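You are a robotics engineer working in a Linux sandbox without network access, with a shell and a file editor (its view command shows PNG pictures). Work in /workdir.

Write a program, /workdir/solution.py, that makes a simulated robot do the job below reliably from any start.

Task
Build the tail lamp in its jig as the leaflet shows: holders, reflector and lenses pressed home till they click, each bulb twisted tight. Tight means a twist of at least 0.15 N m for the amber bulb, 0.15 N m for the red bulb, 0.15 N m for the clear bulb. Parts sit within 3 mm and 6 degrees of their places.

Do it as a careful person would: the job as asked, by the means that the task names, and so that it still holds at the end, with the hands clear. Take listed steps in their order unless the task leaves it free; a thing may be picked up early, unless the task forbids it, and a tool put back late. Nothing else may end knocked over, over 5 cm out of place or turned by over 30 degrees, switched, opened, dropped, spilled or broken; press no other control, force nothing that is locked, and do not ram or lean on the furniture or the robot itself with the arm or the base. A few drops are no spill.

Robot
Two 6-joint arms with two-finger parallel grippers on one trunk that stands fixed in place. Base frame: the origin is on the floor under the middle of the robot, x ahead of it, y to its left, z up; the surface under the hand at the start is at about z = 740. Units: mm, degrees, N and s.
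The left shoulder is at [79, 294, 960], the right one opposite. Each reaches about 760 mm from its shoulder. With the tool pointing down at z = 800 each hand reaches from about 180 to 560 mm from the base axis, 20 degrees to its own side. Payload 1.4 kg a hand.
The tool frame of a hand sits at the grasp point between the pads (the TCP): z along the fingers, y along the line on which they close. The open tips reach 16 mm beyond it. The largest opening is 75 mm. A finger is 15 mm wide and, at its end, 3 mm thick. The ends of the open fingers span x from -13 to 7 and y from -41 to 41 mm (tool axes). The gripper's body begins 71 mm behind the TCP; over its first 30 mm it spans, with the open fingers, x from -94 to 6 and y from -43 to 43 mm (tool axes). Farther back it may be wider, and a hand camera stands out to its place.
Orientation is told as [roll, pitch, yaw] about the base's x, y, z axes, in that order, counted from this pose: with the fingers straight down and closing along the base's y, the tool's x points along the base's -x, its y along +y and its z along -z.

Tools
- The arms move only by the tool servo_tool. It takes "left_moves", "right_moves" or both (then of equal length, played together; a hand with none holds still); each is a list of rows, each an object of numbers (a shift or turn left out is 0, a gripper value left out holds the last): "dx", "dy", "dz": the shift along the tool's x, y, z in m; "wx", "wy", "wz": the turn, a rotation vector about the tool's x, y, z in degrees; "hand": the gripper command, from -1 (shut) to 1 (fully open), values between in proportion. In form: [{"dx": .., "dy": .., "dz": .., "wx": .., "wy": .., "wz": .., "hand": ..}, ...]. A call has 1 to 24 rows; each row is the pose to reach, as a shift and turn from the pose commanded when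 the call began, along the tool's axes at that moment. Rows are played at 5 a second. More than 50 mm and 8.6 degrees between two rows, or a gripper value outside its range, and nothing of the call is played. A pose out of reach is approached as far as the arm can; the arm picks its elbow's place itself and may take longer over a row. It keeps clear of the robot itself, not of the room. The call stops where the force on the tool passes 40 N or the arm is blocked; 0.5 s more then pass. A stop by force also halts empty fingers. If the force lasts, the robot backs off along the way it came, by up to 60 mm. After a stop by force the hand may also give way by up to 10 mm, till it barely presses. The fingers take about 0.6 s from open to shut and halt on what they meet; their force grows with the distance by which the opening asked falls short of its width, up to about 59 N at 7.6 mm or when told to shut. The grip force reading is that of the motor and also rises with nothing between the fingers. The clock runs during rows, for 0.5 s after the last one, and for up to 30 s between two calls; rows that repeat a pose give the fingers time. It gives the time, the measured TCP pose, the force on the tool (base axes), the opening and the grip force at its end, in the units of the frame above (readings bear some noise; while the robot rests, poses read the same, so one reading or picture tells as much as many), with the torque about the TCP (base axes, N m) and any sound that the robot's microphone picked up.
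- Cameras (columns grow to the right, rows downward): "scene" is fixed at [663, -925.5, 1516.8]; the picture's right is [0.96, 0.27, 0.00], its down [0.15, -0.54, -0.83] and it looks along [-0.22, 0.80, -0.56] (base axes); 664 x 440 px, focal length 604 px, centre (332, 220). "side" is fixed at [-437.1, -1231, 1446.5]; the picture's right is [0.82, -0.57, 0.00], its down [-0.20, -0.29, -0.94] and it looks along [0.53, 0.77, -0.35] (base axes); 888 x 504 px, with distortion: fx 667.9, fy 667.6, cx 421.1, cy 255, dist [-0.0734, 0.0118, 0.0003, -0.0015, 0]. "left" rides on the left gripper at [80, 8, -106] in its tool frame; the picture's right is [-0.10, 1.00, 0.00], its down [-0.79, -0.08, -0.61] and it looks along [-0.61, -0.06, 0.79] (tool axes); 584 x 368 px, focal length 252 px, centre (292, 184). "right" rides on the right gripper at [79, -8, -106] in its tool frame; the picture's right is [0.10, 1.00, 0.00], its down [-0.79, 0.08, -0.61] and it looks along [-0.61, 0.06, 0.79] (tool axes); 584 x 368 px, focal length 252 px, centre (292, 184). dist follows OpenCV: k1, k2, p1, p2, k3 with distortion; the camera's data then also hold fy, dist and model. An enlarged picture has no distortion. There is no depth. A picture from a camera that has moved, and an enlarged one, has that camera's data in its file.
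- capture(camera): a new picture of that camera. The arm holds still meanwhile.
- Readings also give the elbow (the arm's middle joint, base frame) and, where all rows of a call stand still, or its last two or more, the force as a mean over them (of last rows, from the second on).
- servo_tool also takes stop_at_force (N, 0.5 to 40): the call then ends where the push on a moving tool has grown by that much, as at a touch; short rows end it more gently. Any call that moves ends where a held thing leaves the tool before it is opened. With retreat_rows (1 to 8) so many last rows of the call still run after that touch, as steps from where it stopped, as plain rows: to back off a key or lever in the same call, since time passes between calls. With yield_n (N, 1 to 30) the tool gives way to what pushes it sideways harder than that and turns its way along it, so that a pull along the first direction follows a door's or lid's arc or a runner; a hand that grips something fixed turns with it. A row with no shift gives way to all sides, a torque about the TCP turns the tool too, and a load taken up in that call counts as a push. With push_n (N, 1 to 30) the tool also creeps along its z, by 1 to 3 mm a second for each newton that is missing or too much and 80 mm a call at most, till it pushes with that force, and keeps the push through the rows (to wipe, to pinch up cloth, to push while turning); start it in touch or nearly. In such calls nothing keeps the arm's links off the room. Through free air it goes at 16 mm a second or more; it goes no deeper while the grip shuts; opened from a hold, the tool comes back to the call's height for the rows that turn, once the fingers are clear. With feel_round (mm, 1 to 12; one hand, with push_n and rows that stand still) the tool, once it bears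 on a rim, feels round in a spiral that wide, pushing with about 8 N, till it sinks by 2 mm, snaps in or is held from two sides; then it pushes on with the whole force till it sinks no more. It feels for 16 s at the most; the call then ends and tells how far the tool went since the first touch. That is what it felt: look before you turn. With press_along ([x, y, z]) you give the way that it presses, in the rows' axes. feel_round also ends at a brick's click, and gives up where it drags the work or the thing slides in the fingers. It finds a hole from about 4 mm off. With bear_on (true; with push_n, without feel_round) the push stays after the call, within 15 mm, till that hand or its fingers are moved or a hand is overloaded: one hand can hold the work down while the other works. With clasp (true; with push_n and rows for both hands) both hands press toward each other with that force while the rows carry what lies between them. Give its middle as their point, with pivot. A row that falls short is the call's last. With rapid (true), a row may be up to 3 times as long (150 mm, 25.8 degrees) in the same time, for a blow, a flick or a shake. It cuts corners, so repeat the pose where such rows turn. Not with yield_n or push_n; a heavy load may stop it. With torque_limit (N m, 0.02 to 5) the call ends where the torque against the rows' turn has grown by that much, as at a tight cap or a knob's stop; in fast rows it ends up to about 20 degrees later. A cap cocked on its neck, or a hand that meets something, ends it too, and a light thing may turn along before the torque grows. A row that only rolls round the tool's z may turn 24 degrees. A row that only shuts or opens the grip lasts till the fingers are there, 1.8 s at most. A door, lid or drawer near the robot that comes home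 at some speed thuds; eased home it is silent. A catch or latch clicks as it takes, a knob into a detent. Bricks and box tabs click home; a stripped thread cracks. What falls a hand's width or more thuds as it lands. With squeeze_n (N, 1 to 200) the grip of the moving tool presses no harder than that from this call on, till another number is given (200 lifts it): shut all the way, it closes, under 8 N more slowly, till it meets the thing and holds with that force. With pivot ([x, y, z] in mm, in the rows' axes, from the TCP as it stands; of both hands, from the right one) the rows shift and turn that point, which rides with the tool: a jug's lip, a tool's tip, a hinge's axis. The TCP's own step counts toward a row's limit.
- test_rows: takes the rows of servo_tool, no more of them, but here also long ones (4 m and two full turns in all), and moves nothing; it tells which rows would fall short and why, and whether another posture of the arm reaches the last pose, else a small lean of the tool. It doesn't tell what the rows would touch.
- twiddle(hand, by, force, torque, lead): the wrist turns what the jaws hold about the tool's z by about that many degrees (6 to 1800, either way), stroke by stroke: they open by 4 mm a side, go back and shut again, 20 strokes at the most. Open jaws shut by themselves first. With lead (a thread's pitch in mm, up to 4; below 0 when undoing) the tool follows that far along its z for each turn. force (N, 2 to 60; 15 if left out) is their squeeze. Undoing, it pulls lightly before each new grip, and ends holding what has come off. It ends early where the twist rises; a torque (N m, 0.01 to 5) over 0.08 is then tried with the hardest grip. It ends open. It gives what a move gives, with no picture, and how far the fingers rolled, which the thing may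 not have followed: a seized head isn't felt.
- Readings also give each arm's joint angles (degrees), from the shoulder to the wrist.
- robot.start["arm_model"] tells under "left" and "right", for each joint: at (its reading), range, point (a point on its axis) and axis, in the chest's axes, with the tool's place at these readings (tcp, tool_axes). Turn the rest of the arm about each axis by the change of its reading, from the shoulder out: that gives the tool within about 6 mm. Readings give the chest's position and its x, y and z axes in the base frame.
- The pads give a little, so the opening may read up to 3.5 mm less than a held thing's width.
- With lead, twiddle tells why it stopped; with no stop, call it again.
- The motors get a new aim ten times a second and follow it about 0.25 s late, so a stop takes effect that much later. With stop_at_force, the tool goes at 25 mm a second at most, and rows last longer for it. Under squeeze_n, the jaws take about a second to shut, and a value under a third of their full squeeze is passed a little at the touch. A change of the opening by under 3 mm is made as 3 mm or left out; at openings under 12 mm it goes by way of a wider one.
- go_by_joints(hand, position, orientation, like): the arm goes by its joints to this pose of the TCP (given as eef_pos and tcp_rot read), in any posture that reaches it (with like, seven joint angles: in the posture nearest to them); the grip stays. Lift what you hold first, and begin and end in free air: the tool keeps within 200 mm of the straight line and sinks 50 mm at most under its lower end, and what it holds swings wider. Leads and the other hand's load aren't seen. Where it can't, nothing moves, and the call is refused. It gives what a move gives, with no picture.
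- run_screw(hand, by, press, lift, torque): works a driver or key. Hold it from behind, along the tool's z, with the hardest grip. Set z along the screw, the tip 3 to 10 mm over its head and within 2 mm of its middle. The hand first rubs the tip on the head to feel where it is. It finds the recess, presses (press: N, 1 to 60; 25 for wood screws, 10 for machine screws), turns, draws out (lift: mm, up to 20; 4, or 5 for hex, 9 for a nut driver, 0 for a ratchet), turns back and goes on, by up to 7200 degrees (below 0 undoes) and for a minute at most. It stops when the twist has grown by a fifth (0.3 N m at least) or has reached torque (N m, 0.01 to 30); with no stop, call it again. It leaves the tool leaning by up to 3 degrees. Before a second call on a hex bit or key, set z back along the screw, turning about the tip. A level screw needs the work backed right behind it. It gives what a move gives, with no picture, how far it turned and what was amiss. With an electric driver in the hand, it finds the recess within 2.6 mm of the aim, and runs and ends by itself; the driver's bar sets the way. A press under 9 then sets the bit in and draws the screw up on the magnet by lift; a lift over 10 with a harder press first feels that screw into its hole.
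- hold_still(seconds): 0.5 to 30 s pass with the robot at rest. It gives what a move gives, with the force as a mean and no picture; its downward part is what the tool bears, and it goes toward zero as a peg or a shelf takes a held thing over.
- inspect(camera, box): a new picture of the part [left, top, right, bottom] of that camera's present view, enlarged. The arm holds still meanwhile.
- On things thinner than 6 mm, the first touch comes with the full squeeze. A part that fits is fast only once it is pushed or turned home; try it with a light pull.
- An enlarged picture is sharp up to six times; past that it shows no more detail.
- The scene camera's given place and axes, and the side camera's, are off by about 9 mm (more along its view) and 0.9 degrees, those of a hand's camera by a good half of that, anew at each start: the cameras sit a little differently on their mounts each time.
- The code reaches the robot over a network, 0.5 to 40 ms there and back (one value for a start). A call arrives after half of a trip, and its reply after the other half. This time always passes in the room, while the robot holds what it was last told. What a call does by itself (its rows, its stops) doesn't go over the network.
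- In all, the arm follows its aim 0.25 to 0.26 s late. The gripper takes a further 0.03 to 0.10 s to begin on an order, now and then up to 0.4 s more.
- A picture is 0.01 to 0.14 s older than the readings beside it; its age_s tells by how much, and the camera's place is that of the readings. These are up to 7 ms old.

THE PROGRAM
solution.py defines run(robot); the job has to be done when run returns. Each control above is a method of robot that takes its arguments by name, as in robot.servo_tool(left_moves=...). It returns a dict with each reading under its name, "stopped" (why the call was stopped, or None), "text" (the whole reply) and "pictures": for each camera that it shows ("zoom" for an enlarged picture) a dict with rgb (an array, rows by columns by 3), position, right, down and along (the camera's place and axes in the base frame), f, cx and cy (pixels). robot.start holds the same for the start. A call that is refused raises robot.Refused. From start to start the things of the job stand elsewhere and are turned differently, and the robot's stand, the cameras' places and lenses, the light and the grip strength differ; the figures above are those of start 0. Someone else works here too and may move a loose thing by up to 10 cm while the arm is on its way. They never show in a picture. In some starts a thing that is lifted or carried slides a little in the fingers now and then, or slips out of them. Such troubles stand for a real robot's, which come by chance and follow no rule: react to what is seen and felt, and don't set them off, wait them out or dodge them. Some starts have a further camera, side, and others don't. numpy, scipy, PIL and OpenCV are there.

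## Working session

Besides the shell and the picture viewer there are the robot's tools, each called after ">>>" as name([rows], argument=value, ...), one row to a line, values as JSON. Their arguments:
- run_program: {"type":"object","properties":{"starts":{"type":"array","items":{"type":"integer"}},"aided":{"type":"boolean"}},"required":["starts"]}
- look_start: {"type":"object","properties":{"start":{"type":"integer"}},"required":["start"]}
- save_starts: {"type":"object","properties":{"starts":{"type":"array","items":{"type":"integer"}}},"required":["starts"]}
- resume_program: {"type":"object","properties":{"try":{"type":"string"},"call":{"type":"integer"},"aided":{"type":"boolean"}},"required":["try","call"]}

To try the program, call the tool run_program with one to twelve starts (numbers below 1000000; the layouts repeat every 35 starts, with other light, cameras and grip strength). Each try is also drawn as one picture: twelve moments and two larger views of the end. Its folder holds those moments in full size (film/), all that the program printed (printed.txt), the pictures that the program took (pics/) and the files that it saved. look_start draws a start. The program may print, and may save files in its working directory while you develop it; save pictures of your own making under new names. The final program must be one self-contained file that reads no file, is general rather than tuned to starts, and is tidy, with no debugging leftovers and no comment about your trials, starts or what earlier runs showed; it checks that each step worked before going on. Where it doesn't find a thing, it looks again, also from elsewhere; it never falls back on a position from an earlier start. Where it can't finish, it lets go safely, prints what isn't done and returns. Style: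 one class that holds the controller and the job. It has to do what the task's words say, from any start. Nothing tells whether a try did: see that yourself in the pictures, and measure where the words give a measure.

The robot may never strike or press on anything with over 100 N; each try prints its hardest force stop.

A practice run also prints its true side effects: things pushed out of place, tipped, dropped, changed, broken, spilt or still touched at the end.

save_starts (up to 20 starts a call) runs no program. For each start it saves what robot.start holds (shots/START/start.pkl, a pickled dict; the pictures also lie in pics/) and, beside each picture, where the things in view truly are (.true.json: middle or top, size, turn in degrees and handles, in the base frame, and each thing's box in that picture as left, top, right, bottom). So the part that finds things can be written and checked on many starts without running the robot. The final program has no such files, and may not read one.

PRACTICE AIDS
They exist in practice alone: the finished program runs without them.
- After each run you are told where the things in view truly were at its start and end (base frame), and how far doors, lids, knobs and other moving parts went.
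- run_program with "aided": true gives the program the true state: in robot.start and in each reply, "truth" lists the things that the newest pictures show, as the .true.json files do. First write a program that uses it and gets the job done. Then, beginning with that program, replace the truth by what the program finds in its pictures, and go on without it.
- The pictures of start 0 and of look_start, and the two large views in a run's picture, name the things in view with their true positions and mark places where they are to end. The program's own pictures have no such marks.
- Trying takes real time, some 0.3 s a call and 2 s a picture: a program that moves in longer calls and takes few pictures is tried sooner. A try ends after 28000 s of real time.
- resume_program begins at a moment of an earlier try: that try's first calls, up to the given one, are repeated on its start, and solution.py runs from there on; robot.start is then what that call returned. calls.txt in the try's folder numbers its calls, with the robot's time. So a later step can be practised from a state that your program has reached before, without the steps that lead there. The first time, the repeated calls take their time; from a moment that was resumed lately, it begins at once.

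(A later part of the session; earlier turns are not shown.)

>>> run_program(starts=[2108,2109,2110,2111,2112,2113,2114,2115,2117], aided=true)

```text
start 2108: the program ran to its end; ended at 844 s after 627 calls; force stops 0; side effects: none; picture: runs/056_start2108/film.png
truly, at the start (base frame, mm): tail lamp housing middle [308.0, -39.0, 752.0], turned -86.0 degrees; green bulb holder middle [428.0, -106.0, 755.0], turned -32.0 degrees; blue bulb holder middle [545.0, -14.0, 763.0], turned 93.0 degrees; yellow bulb holder middle [440.0, -464.0, 755.0], turned 12.0 degrees; amber bulb middle [583.0, -216.0, 751.0], turned 113.0 degrees; red bulb middle [430.0, -286.0, 761.0], turned -10.0 degrees; clear bulb middle [455.0, -234.0, 751.0], turned -81.0 degrees; red reflector middle [313.0, -244.0, 747.0], turned 22.0 degrees; amber lens middle [459.0, 341.0, 768.0], turned -79.0 degrees; red lens middle [387.0, 138.0, 768.0], turned 150.0 degrees; clear lens middle [616.0, 319.0, 768.0], turned -140.0 degrees; orange lead middle [327.0, -605.0, 743.0]; white lead middle [415.0, -605.0, 743.0]; bulb board middle [449.0, -325.0, 751.0], turned -90.0 degrees; orange plug middle [306.0, -703.0, 747.0], turned -180.0 degrees; orange plug middle [348.0, -703.0, 747.0], turned 180.0 degrees
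truly, at the end (base frame, mm): tail lamp housing middle [499.0, -49.0, 760.0], turned -90.0 degrees; green bulb holder middle [499.0, 37.0, 769.0], turned 85.0 degrees; blue bulb holder middle [499.0, -25.0, 769.0], turned -125.0 degrees; yellow bulb holder middle [499.0, -87.0, 769.0], turned -55.0 degrees; amber bulb middle [499.0, 37.0, 792.0], turned 22.0 degrees; red bulb middle [499.0, -25.0, 792.0], turned -175.0 degrees; clear bulb middle [500.0, -87.0, 792.0], turned 77.0 degrees; red reflector middle [499.0, -143.0, 773.0], turned 90.0 degrees; amber lens middle [499.0, 37.0, 795.0], turned 90.0 degrees; red lens middle [499.0, -25.0, 795.0], turned -90.0 degrees; clear lens middle [499.0, -87.0, 795.0], turned -90.0 degrees; bulb board middle [449.0, -325.0, 751.0], turned -90.0 degrees; orange lead middle [327.0, -605.0, 743.0]; white lead middle [415.0, -605.0, 743.0]; green lead middle [503.0, -605.0, 743.0]
The tail lamp is built.

start 2109: the program ran to its end; ended at 791 s after 600 calls; force stops 0; side effects: none; picture: runs/056_start2109/film.png
truly, at the start (base frame, mm): tail lamp housing middle [314.0, 110.0, 752.0], turned -92.0 degrees; green bulb holder middle [298.0, -117.0, 755.0], turned 45.0 degrees; blue bulb holder middle [544.0, 11.0, 755.0], turned -150.0 degrees; yellow bulb holder middle [480.0, -109.0, 755.0], turned -134.0 degrees; amber bulb middle [475.0, -198.0, 754.0], turned 123.0 degrees; red bulb middle [441.0, -5.0, 759.0], turned -138.0 degrees; clear bulb middle [325.0, -409.0, 751.0], turned -21.0 degrees; red reflector middle [572.0, -78.0, 747.0], turned -77.0 degrees; amber lens middle [562.0, 163.0, 768.0], turned -89.0 degrees; red lens middle [528.0, 276.0, 768.0], turned 109.0 degrees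; clear lens middle [281.0, 342.0, 768.0], turned -137.0 degrees; orange lead middle [277.0, -505.0, 743.0]; white lead middle [365.0, -505.0, 743.0]; orange plug middle [256.0, -603.0, 747.0], turned -180.0 degrees; orange plug middle [298.0, -603.0, 747.0], turned 180.0 degrees; white plug middle [344.0, -603.0, 747.0], turned -180.0 degrees
truly, at the end (base frame, mm): tail lamp housing middle [449.0, 49.0, 760.0], turned -90.0 degrees; green bulb holder middle [449.0, 135.0, 769.0], turned -91.0 degrees; blue bulb holder middle [449.0, 73.0, 769.0], turned 176.0 degrees; yellow bulb holder middle [450.0, 11.0, 769.0], turned 106.0 degrees; amber bulb middle [449.0, 134.0, 793.0], turned 20.0 degrees; red bulb middle [449.0, 73.0, 792.0], turned 75.0 degrees; clear bulb middle [449.0, 11.0, 792.0], turned -49.0 degrees; red reflector middle [450.0, -45.0, 773.0], turned -90.0 degrees; amber lens middle [449.0, 135.0, 795.0], turned 90.0 degrees; red lens middle [449.0, 73.0, 795.0], turned 90.0 degrees; clear lens middle [450.0, 11.0, 795.0], turned 180.0 degrees; bulb board middle [391.0, -257.0, 751.0], turned -109.0 degrees; orange lead middle [277.0, -505.0, 743.0]; white lead middle [365.0, -505.0, 743.0]; green lead middle [453.0, -505.0, 743.0]; orange plug middle [256.0, -603.0, 747.0], turned -180.0 degrees
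The tail lamp is built.

start 2110: the program ran to its end; ended at 702 s after 528 calls; force stops 0; side effects: none; picture: runs/056_start2110/film.png
truly, at the start (base frame, mm): tail lamp housing middle [251.0, 72.0, 752.0], turned -75.0 degrees; green bulb holder middle [511.0, -115.0, 755.0], turned 170.0 degrees; blue bulb holder middle [405.0, -35.0, 763.0], turned 148.0 degrees; yellow bulb holder middle [244.0, -153.0, 755.0], turned 36.0 degrees; amber bulb middle [470.0, -195.0, 751.0], turned 25.0 degrees; red bulb middle [415.0, -128.0, 759.0], turned 23.0 degrees; clear bulb middle [224.0, -356.0, 751.0], turned 56.0 degrees; red reflector middle [502.0, -51.0, 747.0], turned 118.0 degrees; amber lens middle [312.0, 286.0, 768.0], turned 112.0 degrees; red lens middle [567.0, 133.0, 768.0], turned 26.0 degrees; clear lens middle [470.0, 315.0, 768.0], turned -16.0 degrees; bulb board middle [349.0, -325.0, 751.0], turned -90.0 degrees; tail lamp leaflet middle [689.0, -140.0, 873.0], turned -97.0 degrees
truly, at the end (base frame, mm): tail lamp housing middle [400.0, -51.0, 760.0], turned -90.0 degrees; green bulb holder middle [400.0, 35.0, 769.0], turned -178.0 degrees; blue bulb holder middle [400.0, -27.0, 769.0], turned -2.0 degrees; yellow bulb holder middle [400.0, -89.0, 769.0], turned -84.0 degrees; amber bulb middle [400.0, 35.0, 792.0], turned 27.0 degrees; red bulb middle [400.0, -27.0, 792.0], turned 65.0 degrees; clear bulb middle [400.0, -89.0, 792.0], turned 84.0 degrees; red reflector middle [400.0, -145.0, 773.0], turned -90.0 degrees; amber lens middle [400.0, 35.0, 795.0], turned 0.0 degrees; red lens middle [400.0, -27.0, 795.0], turned 0.0 degrees; clear lens middle [400.0, -89.0, 795.0], turned -90.0 degrees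; bulb board middle [349.0, -325.0, 751.0], turned -90.0 degrees; orange lead middle [227.0, -605.0, 743.0]; white lead middle [315.0, -605.0, 743.0]; green lead middle [403.0, -605.0, 743.0]; purple lead middle [491.0, -605.0, 743.0]
The tail lamp is built.

start 2111: the program ran to its end; ended at 650 s after 467 calls; force stops 0; side effects: none; picture: runs/056_start2111/film.png
truly, at the start (base frame, mm): tail lamp housing middle [259.0, -28.0, 752.0], turned -92.0 degrees; green bulb holder middle [307.0, -360.0, 765.0], turned 78.0 degrees; blue bulb holder middle [563.0, -151.0, 755.0], turned -151.0 degrees; yellow bulb holder middle [478.0, -190.0, 755.0], turned 107.0 degrees; amber bulb middle [268.0, -236.0, 751.0], turned -103.0 degrees; red bulb middle [346.0, 0.0, 751.0], turned -122.0 degrees; clear bulb middle [373.0, -410.0, 751.0], turned 96.0 degrees; red reflector middle [340.0, -98.0, 747.0], turned -124.0 degrees; amber lens middle [390.0, 285.0, 768.0], turned -163.0 degrees; red lens middle [483.0, 218.0, 768.0], turned -78.0 degrees; clear lens middle [270.0, 290.0, 768.0], turned 160.0 degrees; bulb board middle [401.0, -309.0, 751.0], turned -93.0 degrees; tail lamp leaflet middle [674.0, 111.0, 873.0], turned -87.0 degrees; white lead middle [365.0, -555.0, 743.0]; orange lead middle [277.0, -555.0, 743.0]; green lead middle [453.0, -555.0, 743.0]
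truly, at the end (base frame, mm): tail lamp housing middle [450.0, 0.0, 760.0], turned -90.0 degrees; green bulb holder middle [450.0, 86.0, 769.0], turned 33.0 degrees; blue bulb holder middle [450.0, 24.0, 770.0], turned -127.0 degrees; yellow bulb holder middle [450.0, -38.0, 769.0], turned -11.0 degrees; amber bulb middle [450.0, 86.0, 792.0], turned 34.0 degrees; red bulb middle [450.0, 23.0, 793.0], turned 71.0 degrees; clear bulb middle [450.0, -38.0, 792.0], turned -58.0 degrees; red reflector middle [450.0, -94.0, 773.0], turned -90.0 degrees; amber lens middle [450.0, 86.0, 795.0], turned 90.0 degrees; red lens middle [450.0, 24.0, 795.0], turned -180.0 degrees; clear lens middle [450.0, -38.0, 795.0], turned 0.0 degrees; bulb board middle [401.0, -309.0, 751.0], turned -93.0 degrees; orange lead middle [277.0, -555.0, 743.0]; white lead middle [365.0, -555.0, 743.0]; green lead middle [453.0, -555.0, 743.0]; orange plug middle [298.0, -653.0, 747.0], turned 180.0 degrees
The tail lamp is built.

start 2112: the program ran to its end; ended at 904 s after 641 calls; force stops 0; side effects: none; picture: runs/056_start2112/film.png
truly, at the start (base frame, mm): tail lamp housing middle [541.0, 90.0, 752.0], turned 92.0 degrees; green bulb holder middle [321.0, -140.0, 755.0], turned 179.0 degrees; blue bulb holder middle [260.0, -117.0, 755.0], turned -31.0 degrees; yellow bulb holder middle [214.0, -243.0, 755.0], turned 88.0 degrees; amber bulb middle [430.0, -402.0, 751.0], turned -118.0 degrees; red bulb middle [278.0, -360.0, 751.0], turned -64.0 degrees; clear bulb middle [517.0, -177.0, 751.0], turned 119.0 degrees; red reflector middle [317.0, -64.0, 747.0], turned -171.0 degrees; amber lens middle [334.0, 351.0, 768.0], turned 124.0 degrees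; red lens middle [505.0, 282.0, 768.0], turned 93.0 degrees; clear lens middle [299.0, 64.0, 768.0], turned 61.0 degrees; bulb board middle [354.0, -244.0, 751.0], turned -86.0 degrees; white lead middle [365.0, -555.0, 743.0]; orange lead middle [277.0, -555.0, 743.0]; tail lamp leaflet middle [715.0, 15.0, 873.0], turned -86.0 degrees; green lead middle [453.0, -555.0, 743.0]
truly, at the end (base frame, mm): tail lamp housing middle [449.0, 1.0, 760.0], turned -90.0 degrees; green bulb holder middle [449.0, 87.0, 769.0], turned 87.0 degrees; blue bulb holder middle [449.0, 24.0, 769.0], turned -18.0 degrees; yellow bulb holder middle [449.0, -37.0, 769.0], turned -77.0 degrees; amber bulb middle [449.0, 87.0, 792.0], turned 126.0 degrees; red bulb middle [449.0, 24.0, 793.0], turned 106.0 degrees; clear bulb middle [449.0, -37.0, 792.0], turned 109.0 degrees; red reflector middle [449.0, -93.0, 773.0], turned -90.0 degrees; amber lens middle [449.0, 87.0, 795.0], turned -1.0 degrees; red lens middle [449.0, 25.0, 795.0], turned 0.0 degrees; clear lens middle [449.0, -37.0, 795.0], turned 90.0 degrees; bulb board middle [354.0, -244.0, 751.0], turned -86.0 degrees; orange lead middle [277.0, -555.0, 743.0]; white lead middle [365.0, -555.0, 743.0]; green lead middle [453.0, -555.0, 743.0]; orange plug middle [256.0, -653.0, 747.0], turned -180.0 degrees
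The tail lamp is built.

start 2113: the program ran to its end; ended at 757 s after 560 calls; force stops 0; side effects: none; picture: runs/056_start2113/film.png
truly, at the start (base frame, mm): tail lamp housing middle [391.0, 165.0, 752.0], turned 118.0 degrees; green bulb holder middle [524.0, 82.0, 763.0], turned 42.0 degrees; blue bulb holder middle [648.0, -144.0, 755.0], turned -26.0 degrees; yellow bulb holder middle [593.0, -34.0, 763.0], turned 14.0 degrees; amber bulb middle [358.0, -209.0, 751.0], turned 163.0 degrees; red bulb middle [458.0, -197.0, 761.0], turned -38.0 degrees; clear bulb middle [573.0, -76.0, 751.0], turned 10.0 degrees; red reflector middle [369.0, -18.0, 747.0], turned 113.0 degrees; amber lens middle [530.0, 340.0, 768.0], turned -151.0 degrees; red lens middle [732.0, 329.0, 768.0], turned 60.0 degrees; clear lens middle [509.0, 486.0, 768.0], turned 45.0 degrees; orange lead middle [377.0, -455.0, 743.0]; orange plug middle [356.0, -553.0, 747.0], turned -180.0 degrees; orange plug middle [398.0, -553.0, 747.0], turned 180.0 degrees; white lead middle [465.0, -455.0, 743.0]; white plug middle [444.0, -553.0, 747.0], turned -180.0 degrees
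truly, at the end (base frame, mm): tail lamp housing middle [549.0, 101.0, 760.0], turned -90.0 degrees; green bulb holder middle [549.0, 187.0, 769.0], turned 43.0 degrees; blue bulb holder middle [549.0, 125.0, 769.0], turned -13.0 degrees; yellow bulb holder middle [549.0, 63.0, 769.0], turned -17.0 degrees; amber bulb middle [549.0, 187.0, 792.0], turned 161.0 degrees; red bulb middle [549.0, 125.0, 792.0], turned 106.0 degrees; clear bulb middle [549.0, 63.0, 792.0], turned 152.0 degrees; red reflector middle [549.0, 7.0, 773.0], turned 90.0 degrees; amber lens middle [549.0, 187.0, 795.0], turned -90.0 degrees; red lens middle [549.0, 125.0, 795.0], turned -90.0 degrees; clear lens middle [549.0, 63.0, 795.0], turned -90.0 degrees; orange lead middle [377.0, -455.0, 743.0]; bulb board middle [466.0, -202.0, 751.0], turned -81.0 degrees; white lead middle [465.0, -455.0, 743.0]; orange plug middle [356.0, -553.0, 747.0], turned -180.0 degrees; orange plug middle [398.0, -553.0, 747.0], turned 180.0 degrees
The tail lamp is built.

start 2114: the program ran to its end; ended at 678 s after 493 calls; force stops 0; side effects: none; picture: runs/056_start2114/film.png
truly, at the start (base frame, mm): tail lamp housing middle [350.0, 50.0, 752.0], turned 114.0 degrees; green bulb holder middle [646.0, -118.0, 755.0], turned 17.0 degrees; blue bulb holder middle [414.0, -124.0, 755.0], turned 98.0 degrees; yellow bulb holder middle [449.0, -250.0, 765.0], turned -45.0 degrees; amber bulb middle [311.0, -136.0, 751.0], turned 141.0 degrees; red bulb middle [333.0, -332.0, 751.0], turned 152.0 degrees; clear bulb middle [587.0, 62.0, 751.0], turned 126.0 degrees; red reflector middle [302.0, -189.0, 747.0], turned -81.0 degrees; amber lens middle [440.0, 309.0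, 768.0], turned 96.0 degrees; red lens middle [564.0, 257.0, 768.0], turned -94.0 degrees; clear lens middle [321.0, 281.0, 768.0], turned -8.0 degrees; orange lead middle [327.0, -505.0, 743.0]; white lead middle [416.0, -505.0, 743.0]; orange plug middle [306.0, -603.0, 747.0], turned -180.0 degrees; orange plug middle [348.0, -603.0, 747.0], turned -180.0 degrees; white plug middle [394.0, -603.0, 747.0], turned -180.0 degrees
truly, at the end (base frame, mm): tail lamp housing middle [500.0, 50.0, 760.0], turned -90.0 degrees; green bulb holder middle [500.0, 136.0, 769.0], turned 28.0 degrees; blue bulb holder middle [500.0, 74.0, 769.0], turned -159.0 degrees; yellow bulb holder middle [500.0, 11.0, 769.0], turned -79.0 degrees; amber bulb middle [500.0, 135.0, 792.0], turned 97.0 degrees; red bulb middle [500.0, 74.0, 792.0], turned 64.0 degrees; clear bulb middle [500.0, 11.0, 792.0], turned 128.0 degrees; red reflector middle [500.0, -44.0, 773.0], turned -89.0 degrees; amber lens middle [500.0, 136.0, 795.0], turned 90.0 degrees; red lens middle [500.0, 74.0, 795.0], turned -180.0 degrees; clear lens middle [500.0, 12.0, 795.0], turned 1.0 degrees; orange lead middle [327.0, -505.0, 743.0]; bulb board middle [444.0, -246.0, 751.0], turned -90.0 degrees; white lead middle [416.0, -505.0, 743.0]; orange plug middle [306.0, -603.0, 747.0], turned -180.0 degrees; orange plug middle [348.0, -603.0, 747.0], turned -180.0 degrees
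The tail lamp is built.

start 2115: the program ran to its end; ended at 688 s after 529 calls; force stops 0; side effects: none; picture: runs/056_start2115/film.png
truly, at the start (base frame, mm): tail lamp housing middle [304.0, 192.0, 752.0], turned 112.0 degrees; green bulb holder middle [545.0, 2.0, 755.0], turned -34.0 degrees; blue bulb holder middle [402.0, -157.0, 765.0], turned -139.0 degrees; yellow bulb holder middle [487.0, -269.0, 755.0], turned -178.0 degrees; amber bulb middle [268.0, -90.0, 751.0], turned 56.0 degrees; red bulb middle [428.0, 30.0, 759.0], turned 149.0 degrees; clear bulb middle [335.0, -31.0, 751.0], turned 172.0 degrees; red reflector middle [554.0, 90.0, 747.0], turned 87.0 degrees; amber lens middle [402.0, 470.0, 768.0], turned 146.0 degrees; red lens middle [549.0, 178.0, 768.0], turned -66.0 degrees; clear lens middle [280.0, 413.0, 768.0], turned -54.0 degrees; orange lead middle [277.0, -455.0, 743.0]; white lead middle [365.0, -455.0, 743.0]; orange plug middle [298.0, -553.0, 747.0], turned 180.0 degrees; green lead middle [453.0, -455.0, 743.0]; white plug middle [344.0, -553.0, 747.0], turned -180.0 degrees
truly, at the end (base frame, mm): tail lamp housing middle [449.0, 99.0, 760.0], turned -90.0 degrees; green bulb holder middle [449.0, 185.0, 769.0], turned -72.0 degrees; blue bulb holder middle [449.0, 123.0, 769.0], turned 137.0 degrees; yellow bulb holder middle [449.0, 61.0, 769.0], turned -169.0 degrees; amber bulb middle [449.0, 185.0, 792.0], turned 7.0 degrees; red bulb middle [449.0, 123.0, 792.0], turned 103.0 degrees; clear bulb middle [449.0, 61.0, 792.0], turned 81.0 degrees; red reflector middle [450.0, 5.0, 773.0], turned 91.0 degrees; amber lens middle [449.0, 185.0, 795.0], turned 1.0 degrees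; red lens middle [449.0, 123.0, 795.0], turned -180.0 degrees; clear lens middle [449.0, 61.0, 795.0], turned 90.0 degrees; orange lead middle [277.0, -455.0, 743.0]; white lead middle [365.0, -455.0, 743.0]; orange plug middle [256.0, -553.0, 747.0], turned -180.0 degrees; orange plug middle [298.0, -553.0, 747.0], turned 180.0 degrees; green lead middle [453.0, -455.0, 743.0]
The tail lamp is built.

start 2117: the program ran to its end; ended at 2084 s after 1482 calls; force stops 91, the hardest at 40 N; side effects: tl back lens on the floor; picture: runs/056_start2117/film.png
truly, at the start (base frame, mm): tail lamp housing middle [354.0, 38.0, 752.0], turned -86.0 degrees; green bulb holder middle [400.0, -171.0, 755.0], turned 169.0 degrees; blue bulb holder middle [306.0, -379.0, 755.0], turned -123.0 degrees; yellow bulb holder middle [516.0, -68.0, 763.0], turned -42.0 degrees; amber bulb middle [561.0, -181.0, 754.0], turned 58.0 degrees; red bulb middle [310.0, -227.0, 751.0], turned 121.0 degrees; clear bulb middle [459.0, -254.0, 755.0], turned 120.0 degrees; red reflector middle [484.0, -447.0, 747.0], turned 151.0 degrees; amber lens middle [547.0, 307.0, 768.0], turned -54.0 degrees; red lens middle [529.0, 208.0, 768.0], turned -29.0 degrees; clear lens middle [445.0, 286.0, 768.0], turned -2.0 degrees; orange lead middle [327.0, -605.0, 743.0]; white lead middle [415.0, -605.0, 743.0]; bulb board middle [443.0, -327.0, 751.0], turned -91.0 degrees; orange plug middle [306.0, -703.0, 747.0], turned -180.0 degrees; orange plug middle [348.0, -703.0, 747.0], turned 180.0 degrees
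truly, at the end (base frame, mm): tail lamp housing middle [500.0, -50.0, 760.0], turned -90.0 degrees; green bulb holder middle [500.0, 36.0, 769.0], turned -103.0 degrees; blue bulb holder middle [500.0, -26.0, 769.0], turned 178.0 degrees; yellow bulb holder middle [500.0, -88.0, 769.0], turned -121.0 degrees; amber bulb middle [500.0, 36.0, 792.0], turned 53.0 degrees; red bulb middle [500.0, -26.0, 792.0], turned 64.0 degrees; clear bulb middle [500.0, -88.0, 792.0], turned 66.0 degrees; red reflector middle [500.0, -144.0, 773.0], turned -90.0 degrees; amber lens middle [500.0, 36.0, 795.0], turned -180.0 degrees; red lens middle [500.0, -26.0, 795.0], turned -90.0 degrees; clear lens middle [-27.0, 389.0, 28.0], turned 18.0 degrees; bulb board middle [443.0, -327.0, 751.0], turned -91.0 degrees; orange lead middle [327.0, -605.0, 743.0]; white lead middle [415.0, -605.0, 743.0]; green lead middle [503.0, -605.0, 743.0]
Not done: clear lens
```

```bash
cd /workdir; dev/sm.sh 056; grep -h END runs/056*/log.txt; grep -n "clear lens" runs/056_start2117/log.txt | head -5 | cut -c1-150
```

```text
== 056_start2108 The tail lamp is built.
caught ! #235; insert amber bulb! #237; install amber bulb! #237; STOP #507; insert red lens! #507; install red lens! #507 
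== 056_start2109 The tail lamp is built.
SLID amber bulb [ -1.2  -0.1  -0.5   0.4 -15.3   3.6] #211; caught ! #243; insert amber bulb! #245; install amber bulb! #245; caught ! #278; insert amber bulb! #280; install amber bulb! #280; caught ! #365; insert red bulb! #367; install red bulb! #367 
== 056_start2110 The tail lamp is built.
plan red bulb right lean0 cost25.3; plan red bulb right lean0 cost25.2; SLID amber bulb [ -1.7   1.3   0.7   9.1   0.1 -15.4] #232; insert reflector x3; insert clear lens x3 
== 056_start2111 The tail lamp is built.
insert housing x3; plan red bulb right lean-84 cost26.3; SLID clear lens [-1.   0.1  1.   0.8 -2.2  0.6] #444 
== 056_start2112 The tail lamp is built.
insert yellow holder x3; STOP #488; insert amber lens! #488; install amber lens! #488; plan amber lens left lean48 cost29.2; insert red lens x4 
== 056_start2113 The tail lamp is built.
insert yellow holder x3; insert reflector x3; insert clear lens x3 
== 056_start2114 The tail lamp is built.
insert green holder x3; plan clear bulb right lean42 cost46.0; plan clear bulb right lean42 cost26.2; insert reflector x3; insert clear lens x3 
== 056_start2115 The tail lamp is built.
insert green holder x3; SLID reflector [ 2.2 -0.9  3.7 -0.2  4.4 -0.8] #370; insert reflector x4; insert reflector! #385; install reflector! #385; insert clear lens x4 
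== 056_start2117 Not done: clear lens
plan amber bulb right lean-102 cost40.0; SLID amber bulb [  3.4  -2.7   1.8 -17.4  -3.5  -9.2] #101; SLID clear bulb [ -1.6   0.2   2.9   0.  -20.5  -0.2] #331; insert reflector x3; STOP #505; insert clear lens! #505; install clear lens! #505; SLID clear lens [-2.6 -1.1 -2.3  1.3 -3.7  1.5] #599; insert clear lens x4; insert clear lens! #604; install clear lens! #604; pick clear lens! #637; THUD #697; plan clear lens left lean120 cost54.7; plan clear lens left lean12 cost1000.8; plan clear lens right lean12 cost1000.8; locate clear lens! #817; install clear lens! #817; plan clear lens left lean12 cost1000.8; plan clear lens left lean-90 cost84.1; plan clear lens right lean12 cost1000.8; locate clear lens! #990; install clear lens! #990; plan clear lens left lean12 cost1000.8; plan clear lens left lean132 cost94.8; plan clear lens right lean12 cost1000.8; locate clear lens! #1153; install clear lens! #1153 ...
END taillamphousing:0 greenH:0 blueH:0 yellowH:0 amberbulb:0 redbulb:0 clearbulb:0 redreflector:0 amberlens:0 redlens:0 clearlens:0
END taillamphousing:0 greenH:2 blueH:1 yellowH:0 amberbulb:2 redbulb:1 clearbulb:0 redreflector:0 amberlens:0 redlens:0 clearlens:0
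END taillamphousing:0 greenH:1 blueH:0 yellowH:0 amberbulb:1 redbulb:0 clearbulb:0 redreflector:0 amberlens:0 redlens:0 clearlens:0
END taillamphousing:0 greenH:0 blueH:2 yellowH:0 amberbulb:0 redbulb:2 clearbulb:0 redreflector:0 amberlens:0 redlens:0 clearlens:0
END taillamphousing:0 greenH:0 blueH:1 yellowH:0 amberbulb:0 redbulb:1 clearbulb:0 redreflector:0 amberlens:0 redlens:0 clearlens:0
END taillamphousing:0 greenH:0 blueH:0 yellowH:0 amberbulb:0 redbulb:0 clearbulb:0 redreflector:0 amberlens:0 redlens:0 clearlens:0
END taillamphousing:0 greenH:0 blueH:0 yellowH:0 amberbulb:0 redbulb:0 clearbulb:0 redreflector:0 amberlens:0 redlens:0 clearlens:0
END taillamphousing:0 greenH:0 blueH:0 yellowH:0 amberbulb:0 redbulb:0 clearbulb:0 redreflector:0 amberlens:0 redlens:0 clearlens:0
END taillamphousing:0 greenH:1 blueH:0 yellowH:0 amberbulb:1 redbulb:0 clearbulb:0 redreflector:0 amberlens:0 redlens:0 clearlens:180
67: accept clear lens True q0.75 at[446.9 285.6 769.5] tilt1 err[ 1.9 -0.4  1.5] ttilt0 #64
639:= left_standing clear lens -> False #474 t645
640: plan clear lens left lean0 cost5.3 final=False skew0 to[346.6  -4.8 786. ]
643: accept clear lens True q0.96 at[445.2 288.  763.8] tilt3 err[ 0.2  2.  -4.2] ttilt0 #477
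644:= locate clear lens -> True #477 t649
```

View /workdir/runs/056_start2117/film.png

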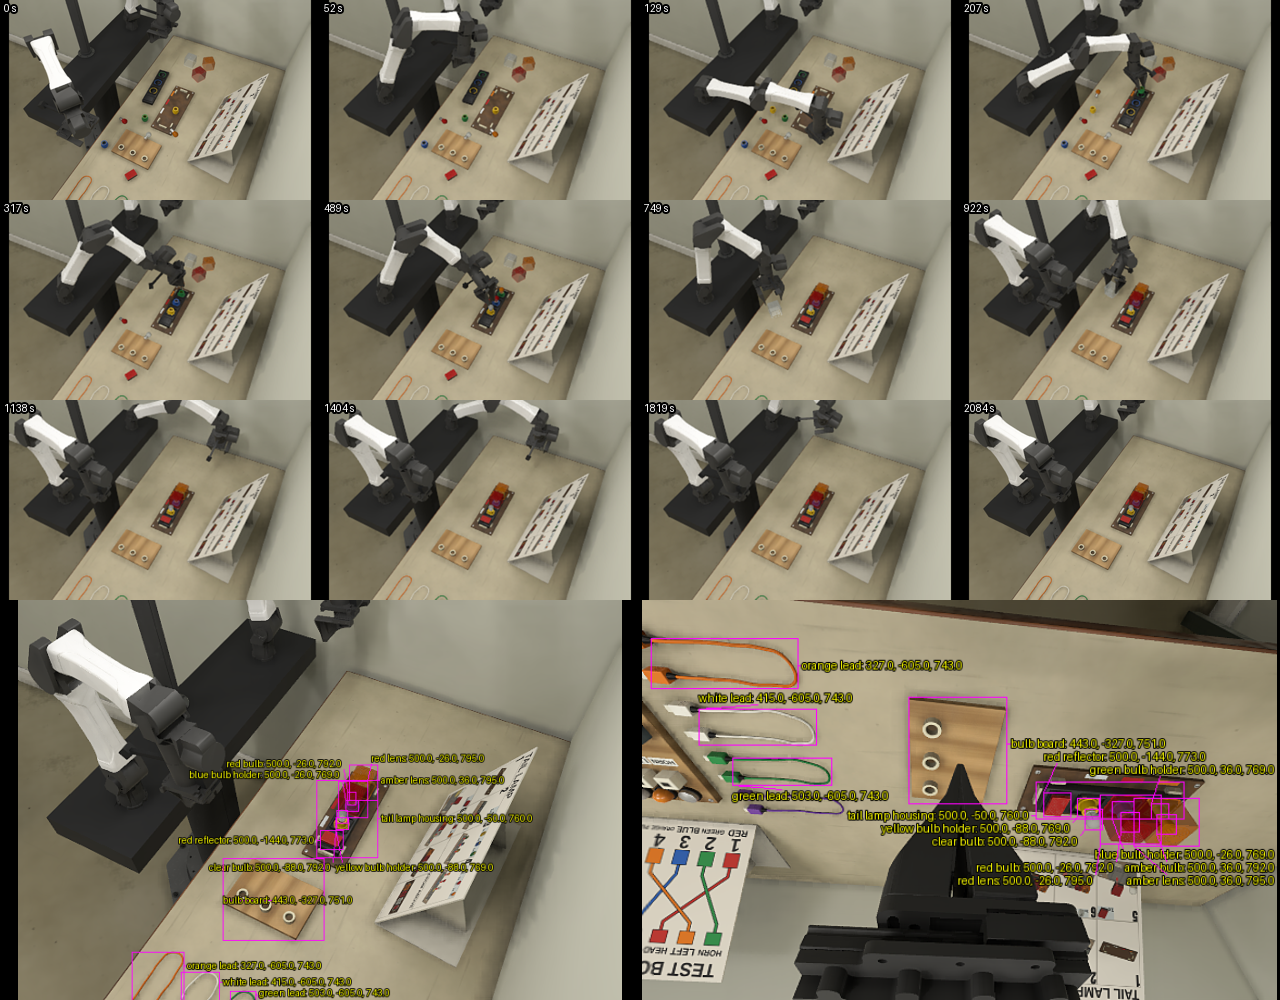

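```bash
cd /workdir; awk '/#500 /,/#505 t/' runs/056_start2117/log.txt | cut -c1-220 | tail -8; echo ...; awk '/#505 t/,/#700 t/' runs/056_start2117/log.txt | grep -v "^  #" | grep -v "refit jig\|refit housing\|sight_seated housing\|check_housing" | cut -c1-150 | head -90
```

```text
  #500 t682 r4 stop12 at[346.5  -6.7 815.7] F[0.  0.6 1.1] M0.0 w67.1 g0 stops so far: 1, the hardest at 40 N
  #501 t683 r7 stop10 at[345.7  -5.8 786.5] F[-0.3 -0.4  1.2] M0.03 w67.1 g0 stops so far: 1, the hardest at 40 N
 lower left0.7 None
  #502 t685 r1 sque50.0 at[345.6  -5.9 786.1] F[0.7 2.2 6.7] M0.02 w55.0 g54 stops so far: 1, the hardest at 40 N
  #503 t686 r3  at[345.9  -6.5 843.2] F[ 0.2  0.8 -1.7] M0.0 w55.0 g54 stops so far: 1, the hardest at 40 N
= pick clear lens -> True #503 t686
  #505 t688 r24  at[332.  -70.1 875.5] F[-1.1 -0.5 -0.8] M-0.01 w0.0 g42 stops so far: 1, the hardest at 40 N | stopped in row 6 (right hand): the held thing left the tool; the commanded pose is now the measured one
...
= insert clear lens -> False #505 t688
= install clear lens -> False #505 t688
= left_standing clear lens -> False #508 t690
 plan clear lens right lean12 cost1.9 final=True skew0 to[499.7 -88.4 811.4]
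 wayup q0.30 z[ 1.   0.1 -0. ] -> q0.30 z[ 1.   0.1 -0. ] rings0.19
 accept clear lens False q0.30 at[370.1 -49.  766.7] tilt91 err[-2.9 -0.  -1.3] ttilt90 #511
 accept clear lens True q0.86 at[371.  -48.7 764.3] tilt93 err[-2.   0.3 -3.7] ttilt90 #512
 plan clear lens right lean-90 cost15.0 final=False skew0 to[ 336.2 -157.3  776. ]
 wayup q0.30 z[1.  0.1 0.1] -> q0.30 z[1.  0.1 0.1] rings0.12
 accept clear lens False q0.30 at[373.4 -49.7 765.5] tilt87 err[ 0.4 -0.7 -2.5] ttilt90 #515
 accept clear lens True q0.90 at[373.3 -50.  765.1] tilt3 err[ 0.3 -1.  -2.9] ttilt90 #516
 plan clear lens right lean0 cost2.2 final=True skew0 to[499.7 -86.7 811.3]
 wayup q0.30 z[-0.   0.1 -1. ] -> q0.30 z[-0.   0.1 -1. ] rings0.10
 accept clear lens False q0.30 at[370.4 -49.6 769.4] tilt176 err[-2.6 -0.6  1.4] ttilt90 #519
 accept clear lens True q0.83 at[370.5 -49.4 769.9] tilt3 err[-2.5 -0.4  1.9] ttilt90 #520
 plan clear lens right lean12 cost1.9 final=True skew0 to[499.7 -88.4 811.4]
 wayup q0.30 z[ 1.   0.1 -0. ] -> q0.30 z[ 1.   0.1 -0. ] rings0.11
 accept clear lens True q0.30 at[372.2 -49.5 765.5] tilt92 err[-0.8 -0.5 -2.5] ttilt90 #523
= locate clear lens -> True #523 t703
 plan clear lens right lean-90 cost15.0 final=False skew0 to[ 336.2 -157.3  776. ]
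 refit clear lens q0.88 found0.98 col0.90 n224 d[-1.   2.   2.6] rot[-0.3 -0.3  0.3] #526 true[373.0, -49.0, 768.0] tilt90 mine[371.2 -47.4 768.1]
 lower left-0.5 None
= pick clear lens -> True #532 t714
 refit clear lens q0.92 found1.00 col0.92 n147 d[ 1.8 -1.2 -0.9] rot[ 0.2 -0.  -0.2] #535 true[335.0, -156.0, 828.0] tilt91 mine[ 334.8 -157.5  828.7]
 lower left4.4 clear lens
= set_down clear lens -> None #541 t728
 plan clear lens right lean36 cost8.2 final=True skew0 to[499.7 -91.7 810.7]
 wayup q0.30 z[-0. -0.  1.] -> q0.30 z[-0. -0.  1.] rings0.05
 accept clear lens False q0.30 at[ 329.2 -156.   770.5] tilt3 err[-4.8 -3.   2.5] ttilt90 #544
 accept clear lens True q0.89 at[ 329.7 -156.4  770.7] tilt3 err[-4.3 -3.4  2.7] ttilt90 #545
 plan clear lens right lean12 cost1.9 final=True skew0 to[499.7 -88.4 811.4]
 wayup q0.30 z[-0. -0.  1.] -> q0.30 z[-0. -0.  1.] rings0.06
 accept clear lens False q0.30 at[ 330.2 -156.7  771.7] tilt3 err[-3.8 -3.7  3.7] ttilt90 #548
 accept clear lens True q0.82 at[ 331.1 -156.2  767.7] tilt3 err[-2.9 -3.2 -0.3] ttilt90 #549
 plan clear lens right lean12 cost1.9 final=True skew0 to[499.7 -88.4 811.4]
 wayup q0.30 z[-0.8  0.6  0. ] -> q0.30 z[-0.8  0.6  0. ] rings0.08
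 accept clear lens False q0.30 at[ 330.9 -152.8  766.7] tilt89 err[-3.1  0.2 -1.3] ttilt90 #552
 accept clear lens True q0.91 at[ 331.  -154.2  768.5] tilt2 err[-3.  -1.2  0.5] ttilt90 #553
 plan clear lens right lean12 cost1.9 final=True skew0 to[499.7 -88.4 811.4]
 wayup q0.30 z[ 0.1 -0.   1. ] -> q0.30 z[ 0.1 -0.   1. ] rings0.05
 accept clear lens True q0.30 at[ 331.6 -155.   765.7] tilt4 err[-2.4 -2.  -2.3] ttilt90 #556
= locate clear lens -> True #556 t742
 plan clear lens right lean12 cost1.9 final=True skew0 to[499.7 -88.4 811.4]
 refit clear lens q0.59 found0.65 col0.91 n294 d[-2.   5.1  0.9] rot[ 1.7 -1.   0.6] #560 true[334.0, -153.0, 768.0] tilt90 mine[ 329.6 -149.9  766.7]
 lower left-0.1 None
= pick clear lens -> True #564 t756
 refit clear lens q0.53 found0.60 col0.88 n205 d[-0.4  2.2 -0.1] rot[-1.7  0.2  0.1] #569 true[498.0, -83.0, 868.0] tilt94 mine[498.9 -86.5 865.1]
 refit clear lens q0.59 found0.66 col0.89 n209 d[ 0.6  4.1 -2. ] rot[-3.8  0.   0.3] #571 true[499.0, -84.0, 891.0] tilt94 mine[501.8 -83.9 892.7]
 refit clear lens q0.60 found0.68 col0.89 n212 d[-0.2  0.1 -3.6] rot[ 3.6 -0.4  0.2] #571 true[499.0, -84.0, 891.0] tilt94 mine[502.4 -82.6 895. ]
 lineup clear lens est[ 1.   1.7 72.7] tilt2 err[ 0.9 -2.3  2.5] ttilt94 #572
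 refit clear lens q0.53 found0.60 col0.88 n210 d[ 0.6  4.  -2. ] rot[-3.7  0.   0.5] #577 true[498.0, -92.0, 852.0] tilt92 mine[499.3 -90.1 853.2]
 refit clear lens q0.57 found0.66 col0.87 n209 d[ 0.6  4.  -2.1] rot[-3.7 -0.   0.4] #579 true[497.0, -91.0, 881.0] tilt92 mine[498.3 -89.4 882.5]
 refit clear lens q0.60 found0.69 col0.87 n208 d[0.1 0.  0. ] rot[ 0.  -0.1  0. ] #579 true[497.0, -91.0, 881.0] tilt92 mine[499.1 -89.2 882.7]
 lineup clear lens est[ 3.9 -1.9 60.2] tilt2 err[ 3.9 -0.9 -1. ] ttilt92 #580
 refit clear lens q0.51 found0.59 col0.86 n207 d[ 0.6  3.9 -2.2] rot[-3.7  0.   0.4] #586 true[503.0, -87.0, 856.0] tilt90 mine[503.7 -85.  856.8]
 refit clear lens q0.54 found0.63 col0.86 n208 d[ 0.7  4.  -2.1] rot[-3.7  0.1  0.5] #588 true[502.0, -87.0, 884.0] tilt90 mine[503.2 -85.1 884.9]
 refit clear lens q0.59 found0.79 col0.75 n137 d[-0.2  0.6  0.4] rot[-0.8  0.1  0.1] #588 true[502.0, -87.0, 884.0] tilt90 mine[502.1 -98.3 872.3]
 lineup clear lens est[ 5.8  2.4 65. ] tilt0 err[ 1.7  0.4 -1.2] ttilt90 #590
 refit clear lens q0.51 found0.59 col0.87 n209 d[ 0.8  3.9 -2.1] rot[-3.7  0.1  0.5] #597 true[499.0, -88.0, 851.0] tilt90 mine[499.9 -85.8 852.2]
 refit clear lens q0.56 found0.65 col0.87 n210 d[ 0.7  4.  -2.1] rot[-3.7 -0.   0.4] #599 true[497.0, -89.0, 880.0] tilt90 mine[498.4 -87.1 881.6]
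 refit clear lens q0.61 found0.70 col0.86 n209 d[-0.1  0.1  0.2] rot[-0.  -0.1  0. ] #599 true[497.0, -89.0, 880.0] tilt90 mine[499.2 -86.9 881.9]
 SLID clear lens [-2.6 -1.1 -2.3  1.3 -3.7  1.5] #599
 lineup clear lens est[ 1.8  0.6 87.9] tilt1 err[4.8 1.6 1.7] ttilt90 #599
= insert clear lens -> False #604 t811
= install clear lens -> False #604 t811
 plan clear lens right lean12 cost7.2 final=False skew0 to[348.3  -4.8 786.1]
 refit clear lens q0.67 found0.70 col0.96 n209 d[0.1 0.6 0.2] rot[0.4 0.3 0.2] #607 true[348.0, -5.0, 823.0] tilt94 mine[344.7  -3.1 825.3]
 lower left5.5 clear lens
= set_down clear lens -> None #612 t824
= left_standing clear lens -> False #615 t826
 plan clear lens right lean0 cost2.0 final=True skew0 to[499.6 -86.6 811.3]
 wayup q0.30 z[ 1. -0.  0.] -> q0.30 z[ 1. -0.  0.] rings0.12
 accept clear lens False q0.30 at[349.3  -8.6 765.6] tilt90 err[-1.7  0.4 -2.4] ttilt90 #618
 accept clear lens True q0.91 at[349.1  -8.3 765.6] tilt3 err[-1.9  0.7 -2.4] ttilt90 #619
 plan clear lens right lean12 cost1.9 final=True skew0 to[499.6 -88.3 811.4]
 wayup q0.30 z[ 1. -0. -0.] -> q0.30 z[ 1. -0. -0.] rings0.11
 accept clear lens False q0.30 at[350.   -8.5 767.1] tilt90 err[-1.   0.5 -0.9] ttilt90 #622
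 accept clear lens True q0.90 at[349.7  -9.3 768.1] tilt2 err[-1.3 -0.3  0.1] ttilt90 #623
 plan clear lens right lean12 cost1.9 final=True skew0 to[499.6 -88.3 811.4]
 wayup q0.30 z[ 1. -0. -0.] -> q0.30 z[ 1. -0. -0.] rings0.04
 accept clear lens False q0.30 at[347.8  -7.4 766.2] tilt90 err[-3.2  1.6 -1.8] ttilt90 #626
 accept clear lens True q0.80 at[347.7  -9.  769.7] tilt3 err[-3.3  0.   1.7] ttilt90 #627
 plan clear lens right lean12 cost1.9 final=True skew0 to[499.6 -88.3 811.4]
 wayup q0.30 z[-1.  0.  0.] -> q0.30 z[-1.  0.  0.] rings0.03
 accept clear lens True q0.30 at[348.6  -9.2 766.1] tilt89 err[-2.4 -0.2 -1.9] ttilt90 #630
= locate clear lens -> True #630 t838
 plan clear lens right lean48 cost13.8 final=True skew0 to[499.6 -93.1 809.8]
 refit clear lens q0.63 found0.75 col0.85 n296 d[-2.3  2.   4.2] rot[ 0.2 -0.  -0.3] #633 true[351.0, -9.0, 768.0] tilt90 mine[346.3  -7.2 770.3]
= pick clear lens -> False #637 t846
 plan clear lens right lean90 cost15.5 final=False skew0 to[348.3  -3.8 776. ]
```

```bash
cd /workdir; L=runs/056_start2117/log.txt; grep -n -m1 -B4 -A2 "stops so far" $L | cut -c1-260; echo ...; awk '/#637 t/,/#702 t/' $L | sed 's/stops so far: \([0-9]*\), the hardest at 40 N/S\1/' | grep -v "accept\|refit jig" | cut -c1-170 | tail -62 | head -56;  grep -o "stops so far: [0-9]*" $L | uniq -c | head -5; grep "stops so far: [2-5]," $L | head -5 | cut -c1-300
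```

```text
109- lower left-4.0 None
110-  #92 t130 r2 stop12 at[ 575.2 -186.6  759.9] F[ 0.3  0.9 -0.6] M-0.01 w36.1 g0 
111-  #93 t131 r2 stop12 at[ 570.5 -188.5  758.9] F[ 2.4  0.4 -0.5] M0.03 w36.1 g0 
112-  #94 t132 r1 sque50.0 at[ 571.2 -188.3  756.9] F[3.3 0.8 0.1] M0.02 w23.5 g54 
113:  #95 t136 r24  at[ 554.9 -191.1  782.8] F[ 2.3 -0.2 -0.2] M0.03 w23.5 g54 stops so far: 1, the hardest at 40 N | stopped in row 17 (right hand): the force on the tool passed its limit at 40 N (the readings are from after the stop); the commanded pose is n
114-= pick amber bulb -> True #95 t136
115-  #97 t142 r24  at[ 336.7 -100.1  852.9] F[1.4 1.2 0.5] M-0.03 w23.5 g54 stops so far: 1, the hardest at 40 N
...
 plan clear lens right lean12 cost1000.8 final=True skew0 to[499.7 -88.4 811.4]
  #1385 t1940 r24  at[ 570.  -298.1  855.5] F[-4.   0.2 -1.4] M0.04 w74.6 g0 S73
  #1386 t1943 r24  at[ 575.4 -340.   822.8] F[2.9 0.5 0.4] M-0.02 w74.6 g0 S74 | stopped in row 14 (right hand): the force on the tool passed its limit at 40 N (the readi
  #1388 t1949 r24  at[ 590.5 -340.4  916.5] F[0.6 0.2 0.6] M-0.01 w74.6 g0 S75 | stopped in row 24 (right hand): the force on the tool passed its limit at 40 N (the readi
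  #1390 t1952 r24  at[ 596.7 -340.1  920.7] F[ 1.9 -0.5  0.4] M-0.01 w74.6 g0 S76 | stopped in row 11 (right hand): the force on the tool passed its limit at 40 N (the re
  test right hand would fall short: row 14 (row 14: joint 4 at its end (1 is at the shoulder); short by 8.0 mm and 0.0 degrees;
  test right hand would fall short: row 13, 14 (row 13: joint 4 at its end (1 is at the shoulder); short by 10.0 mm and 3.0 deg
  #1394 t1957 r24  at[ 558.5 -373.5  873.7] F[-1.5  0.4 -1.2] M0.03 w74.6 g0 S76
  #1395 t1960 r24  at[ 572.3 -382.9  834.6] F[-6.2  0.4 -3.4] M-0.02 w74.6 g0 S77 | stopped in row 10 (right hand): the force on the tool passed its limit at 40 N (the re
  #1397 t1965 r24  at[ 579.1 -383.4  941. ] F[-4.2  1.  -2.2] M0.01 w74.6 g0 S77
  #1398 t1967 r24  at[ 583.3 -388.6  894.7] F[-15.6   2.   -6.5] M0.0 w74.6 g0 S78 | stopped in row 10 (right hand): the force on the tool passed its limit at 40 N (the r
  test right hand would fall short: row 13 (row 13: joint 4 at its end (1 is at the shoulder); short by 7.0 mm and 2.0 degrees;
  test right hand would fall short: row 12, 13 (row 12: joint 4 at its end (1 is at the shoulder); short by 9.0 mm and 2.0 degr
  test right hand would fall short: row 11, 12, 13 (row 11: joint 4 at its end (1 is at the shoulder); short by 5.0 mm and 1.0 
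  #1403 t1970 r24  at[ 581.9 -388.9  909.3] F[1.3 0.3 0.6] M0.01 w74.6 g0 S79 | stopped in row 8 (right hand): the force on the tool passed its limit at 40 N (the reading
  #1405 t1972 r24  at[ 583.6 -398.5  869.8] F[-4.4  0.2 -3.6] M0.02 w74.6 g0 S80 | stopped in row 8 (right hand): the force on the tool passed its limit at 40 N (the read
  #1407 t1978 r24  at[ 571.8 -396.3  957.7] F[ 2.3 -0.6  0. ] M0.02 w74.6 g0 S80
  #1408 t1980 r23  at[ 598.7 -415.8  891.9] F[-0.7  0.7  0.4] M0.03 w74.6 g0 S81 | stopped in row 8 (right hand): the force on the tool passed its limit at 40 N (the read
  #1410 t1983 r24  at[ 595.4 -415.5  907.6] F[-3.5 -0.2 -2.5] M0.02 w74.6 g0 S82 | stopped in row 11 (right hand): the force on the tool passed its limit at 40 N (the rea
 wayup q0.02 z[-1.  0.  0.] -> q0.02 z[-1.  0.  0.] rings0.05
 plan clear lens right lean12 cost1000.8 final=True skew0 to[499.7 -88.4 811.4]
  #1414 t1988 r24  at[ 577.8 -405.9  855.3] F[1.  0.  0.7] M-0.03 w74.6 g0 S83 | stopped in row 14 (right hand): the force on the tool passed its limit at 40 N (the readi
  #1416 t1990 r24  at[ 583.4 -406.3  900.4] F[-13.    1.8  -6.6] M0.0 w74.6 g0 S84 | stopped in row 12 (right hand): the force on the tool passed its limit at 40 N (the r
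  #1418 t1995 r24  at[ 584.1 -406.3  929.7] F[1.7 0.4 1.5] M-0.02 w74.6 g0 S85 | stopped in row 19 (right hand): the force on the tool passed its limit at 40 N (the readi
  #1420 t1997 r24  at[ 581.6 -399.6  881.6] F[1.5 0.8 0.6] M-0.01 w74.6 g0 S86 | stopped in row 8 (right hand): the force on the tool passed its limit at 40 N (the readin
  #1422 t2000 r24  at[ 578.  -399.6  908.2] F[3.  0.3 0.1] M-0.04 w74.6 g0 S87 | stopped in row 11 (right hand): the force on the tool passed its limit at 40 N (the readi
  #1424 t2004 r24  at[ 578.2 -398.3  925. ] F[ 2.3 -0.5 -0.5] M0.0 w74.6 g0 S88 | stopped in row 20 (right hand): the force on the tool passed its limit at 40 N (the read
  #1426 t2006 r24  at[ 581.2 -390.8  879.8] F[-4.   0.9 -2.3] M0.01 w74.6 g0 S89 | stopped in row 7 (right hand): the force on the tool passed its limit at 40 N (the read
  #1428 t2012 r24  at[ 580.8 -391.1  927.2] F[ 2.7 -0.1  1.1] M0.02 w74.6 g0 S90 | stopped in row 24 (right hand): the force on the tool passed its limit at 40 N (the rea
  #1430 t2014 r24  at[ 580.4 -391.7  920.6] F[2.7 0.2 0.3] M-0.04 w74.6 g0 S91 | stopped in row 11 (right hand): the force on the tool passed its limit at 40 N (the readi
 wayup q0.19 z[ 0.6 -0.7 -0.4] -> q0.19 z[ 0.6 -0.7 -0.4] rings0.05
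  #1434 t2020 r24  at[ 268.3 -330.1  993.3] F[1.2 0.2 0.6] M-0.02 w74.6 g0 S91
  #1435 t2022 r3  at[ 268.7 -330.1  993.3] F[ 0.3  0.4 -0.2] M0.0 w74.6 g0 S91
  #1437 t2024 l6  at[273.3 286.5 957.9] F[-0.2  0.8  0.7] M0.0 w0.0 g40 S91
  #1440 t2026 l9  at[429.4 291.3 960.1] F[-2.9 -0.4 -1.8] M0.04 w0.0 g40 S91
  #1443 t2029 l10  at[403.1  39.9 959.7] F[ 1.1 -0.5  0.8] M-0.01 w0.0 g40 S91
  #1446 t2032 l11  at[284.4   3.2 960.7] F[ 0.1 -1.2 -0.1] M-0.03 w0.0 g40 S91
  #1449 t2035 l10  at[264.8 325.5 994. ] F[ 1.3 -0.3  1.3] M0.01 w0.0 g40 S91
  #1451 t2037 r5  at[ 271.3 -369.6  957.2] F[ 0.7  0.4 -0.8] M-0.02 w0.0 g41 S91
  #1454 t2039 r8  at[ 429.1 -372.2  958.8] F[-2.   1.5 -0.6] M0.02 w0.0 g41 S91
  #1457 t2042 r10  at[ 409.5 -116.9  960.2] F[-1.2 -0.9 -0.4] M0.02 w0.0 g41 S91
  #1460 t2044 r6  at[279.3 -81.1 963.4] F[0.6 0.6 1.6] M0.02 w0.0 g41 S91
= search clear lens -> True #1461 t2044
 plan clear lens left lean12 cost1000.8 final=True skew0 to[499.7 -88.4 811.4]
  #1463 t2049 r9  at[ 262.9 -328.8  991.3] F[ 0.4 -0.4  1.2] M-0.05 w0.0 g41 S91
  #1465 t2053 l19  at[409.1 394.2 870.7] F[-1.7  0.3  0.1] M-0.03 w74.8 g0 S91
 wayup q0.16 z[0.  0.7 0.8] -> q0.16 z[0.  0.7 0.8] rings0.05
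 plan clear lens left lean12 cost1000.8 final=True skew0 to[499.7 -88.4 811.4]
  #1469 t2061 l24  at[311.9 365.  903.5] F[ 1.5 -1.4 -0.2] M0.02 w74.8 g0 S91
  #1470 t2066 l24  at[265.8 387.  903.7] F[ 1.7 -0.9  0.5] M-0.02 w74.8 g0 S91
  #1471 t2069 l13  at[385.5 439.  855.9] F[-1.7 -0.1  0.4] M0.0 w74.8 g0 S91
 wayup q0.00 z[-0.8 -0.5  0.2] -> q0.00 z[-0.8 -0.5  0.2] rings0.04
= locate clear lens -> False #1473 t2069
= install clear lens -> False #1473 t2069
  #1475 t2075 l24  at[455.7 -20.  860.8] F[-2.8  2.5  0.6] M0.0 w74.8 g0 S91
  #1476 t2077 l6  at[455.7 -20.1 860.8] F[-2.8  2.7 -0.1] M-0.02 w74.8 g0 S91
    413 stops so far: 1
      1 stops so far: 2
      1 stops so far: 3
      1 stops so far: 4
      2 stops so far: 5
  #773 t1005 r24  at[ 594.4 -372.1  845.6] F[ 0.4 -0.2  0. ] M0.05 w74.6 g0 stops so far: 2, the hardest at 40 N | stopped in row 9 (right hand): the force on the tool passed its limit at 40 N (the readings are from after the stop); the commanded pose is now the me
  #775 t1011 r24  at[ 600.6 -371.6  920. ] F[ 2.5  0.3 -0.3] M-0.01 w74.6 g0 stops so far: 3, the hardest at 40 N | stopped in row 24 (right hand): the force on the tool passed its limit at 40 N (the readings are from after the stop); the commanded pose is now the m
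  #777 t1013 r24  at[ 602.7 -371.3  923.3] F[2.7 0.1 0.4] M0.01 w74.6 g0 stops so far: 4, the hardest at 40 N | stopped in row 10 (right hand): the force on the tool passed its limit at 40 N (the readings are from after the stop); the commanded pose is now the m
  #779 t1016 r24  at[ 597.8 -402.3  874.2] F[ 3.6 -0.9 -0.3] M-0.01 w74.6 g0 stops so far: 5, the hardest at 40 N | stopped in row 11 (right hand): the force on the tool passed its limit at 40 N (the readings are from after the stop); the commanded pose is now the m
  #781 t1022 r24  at[ 583.3 -439.4  913.7] F[-3.6  0.6 -1.2] M0.01 w74.6 g0 stops so far: 5, the hardest at 40 N
```

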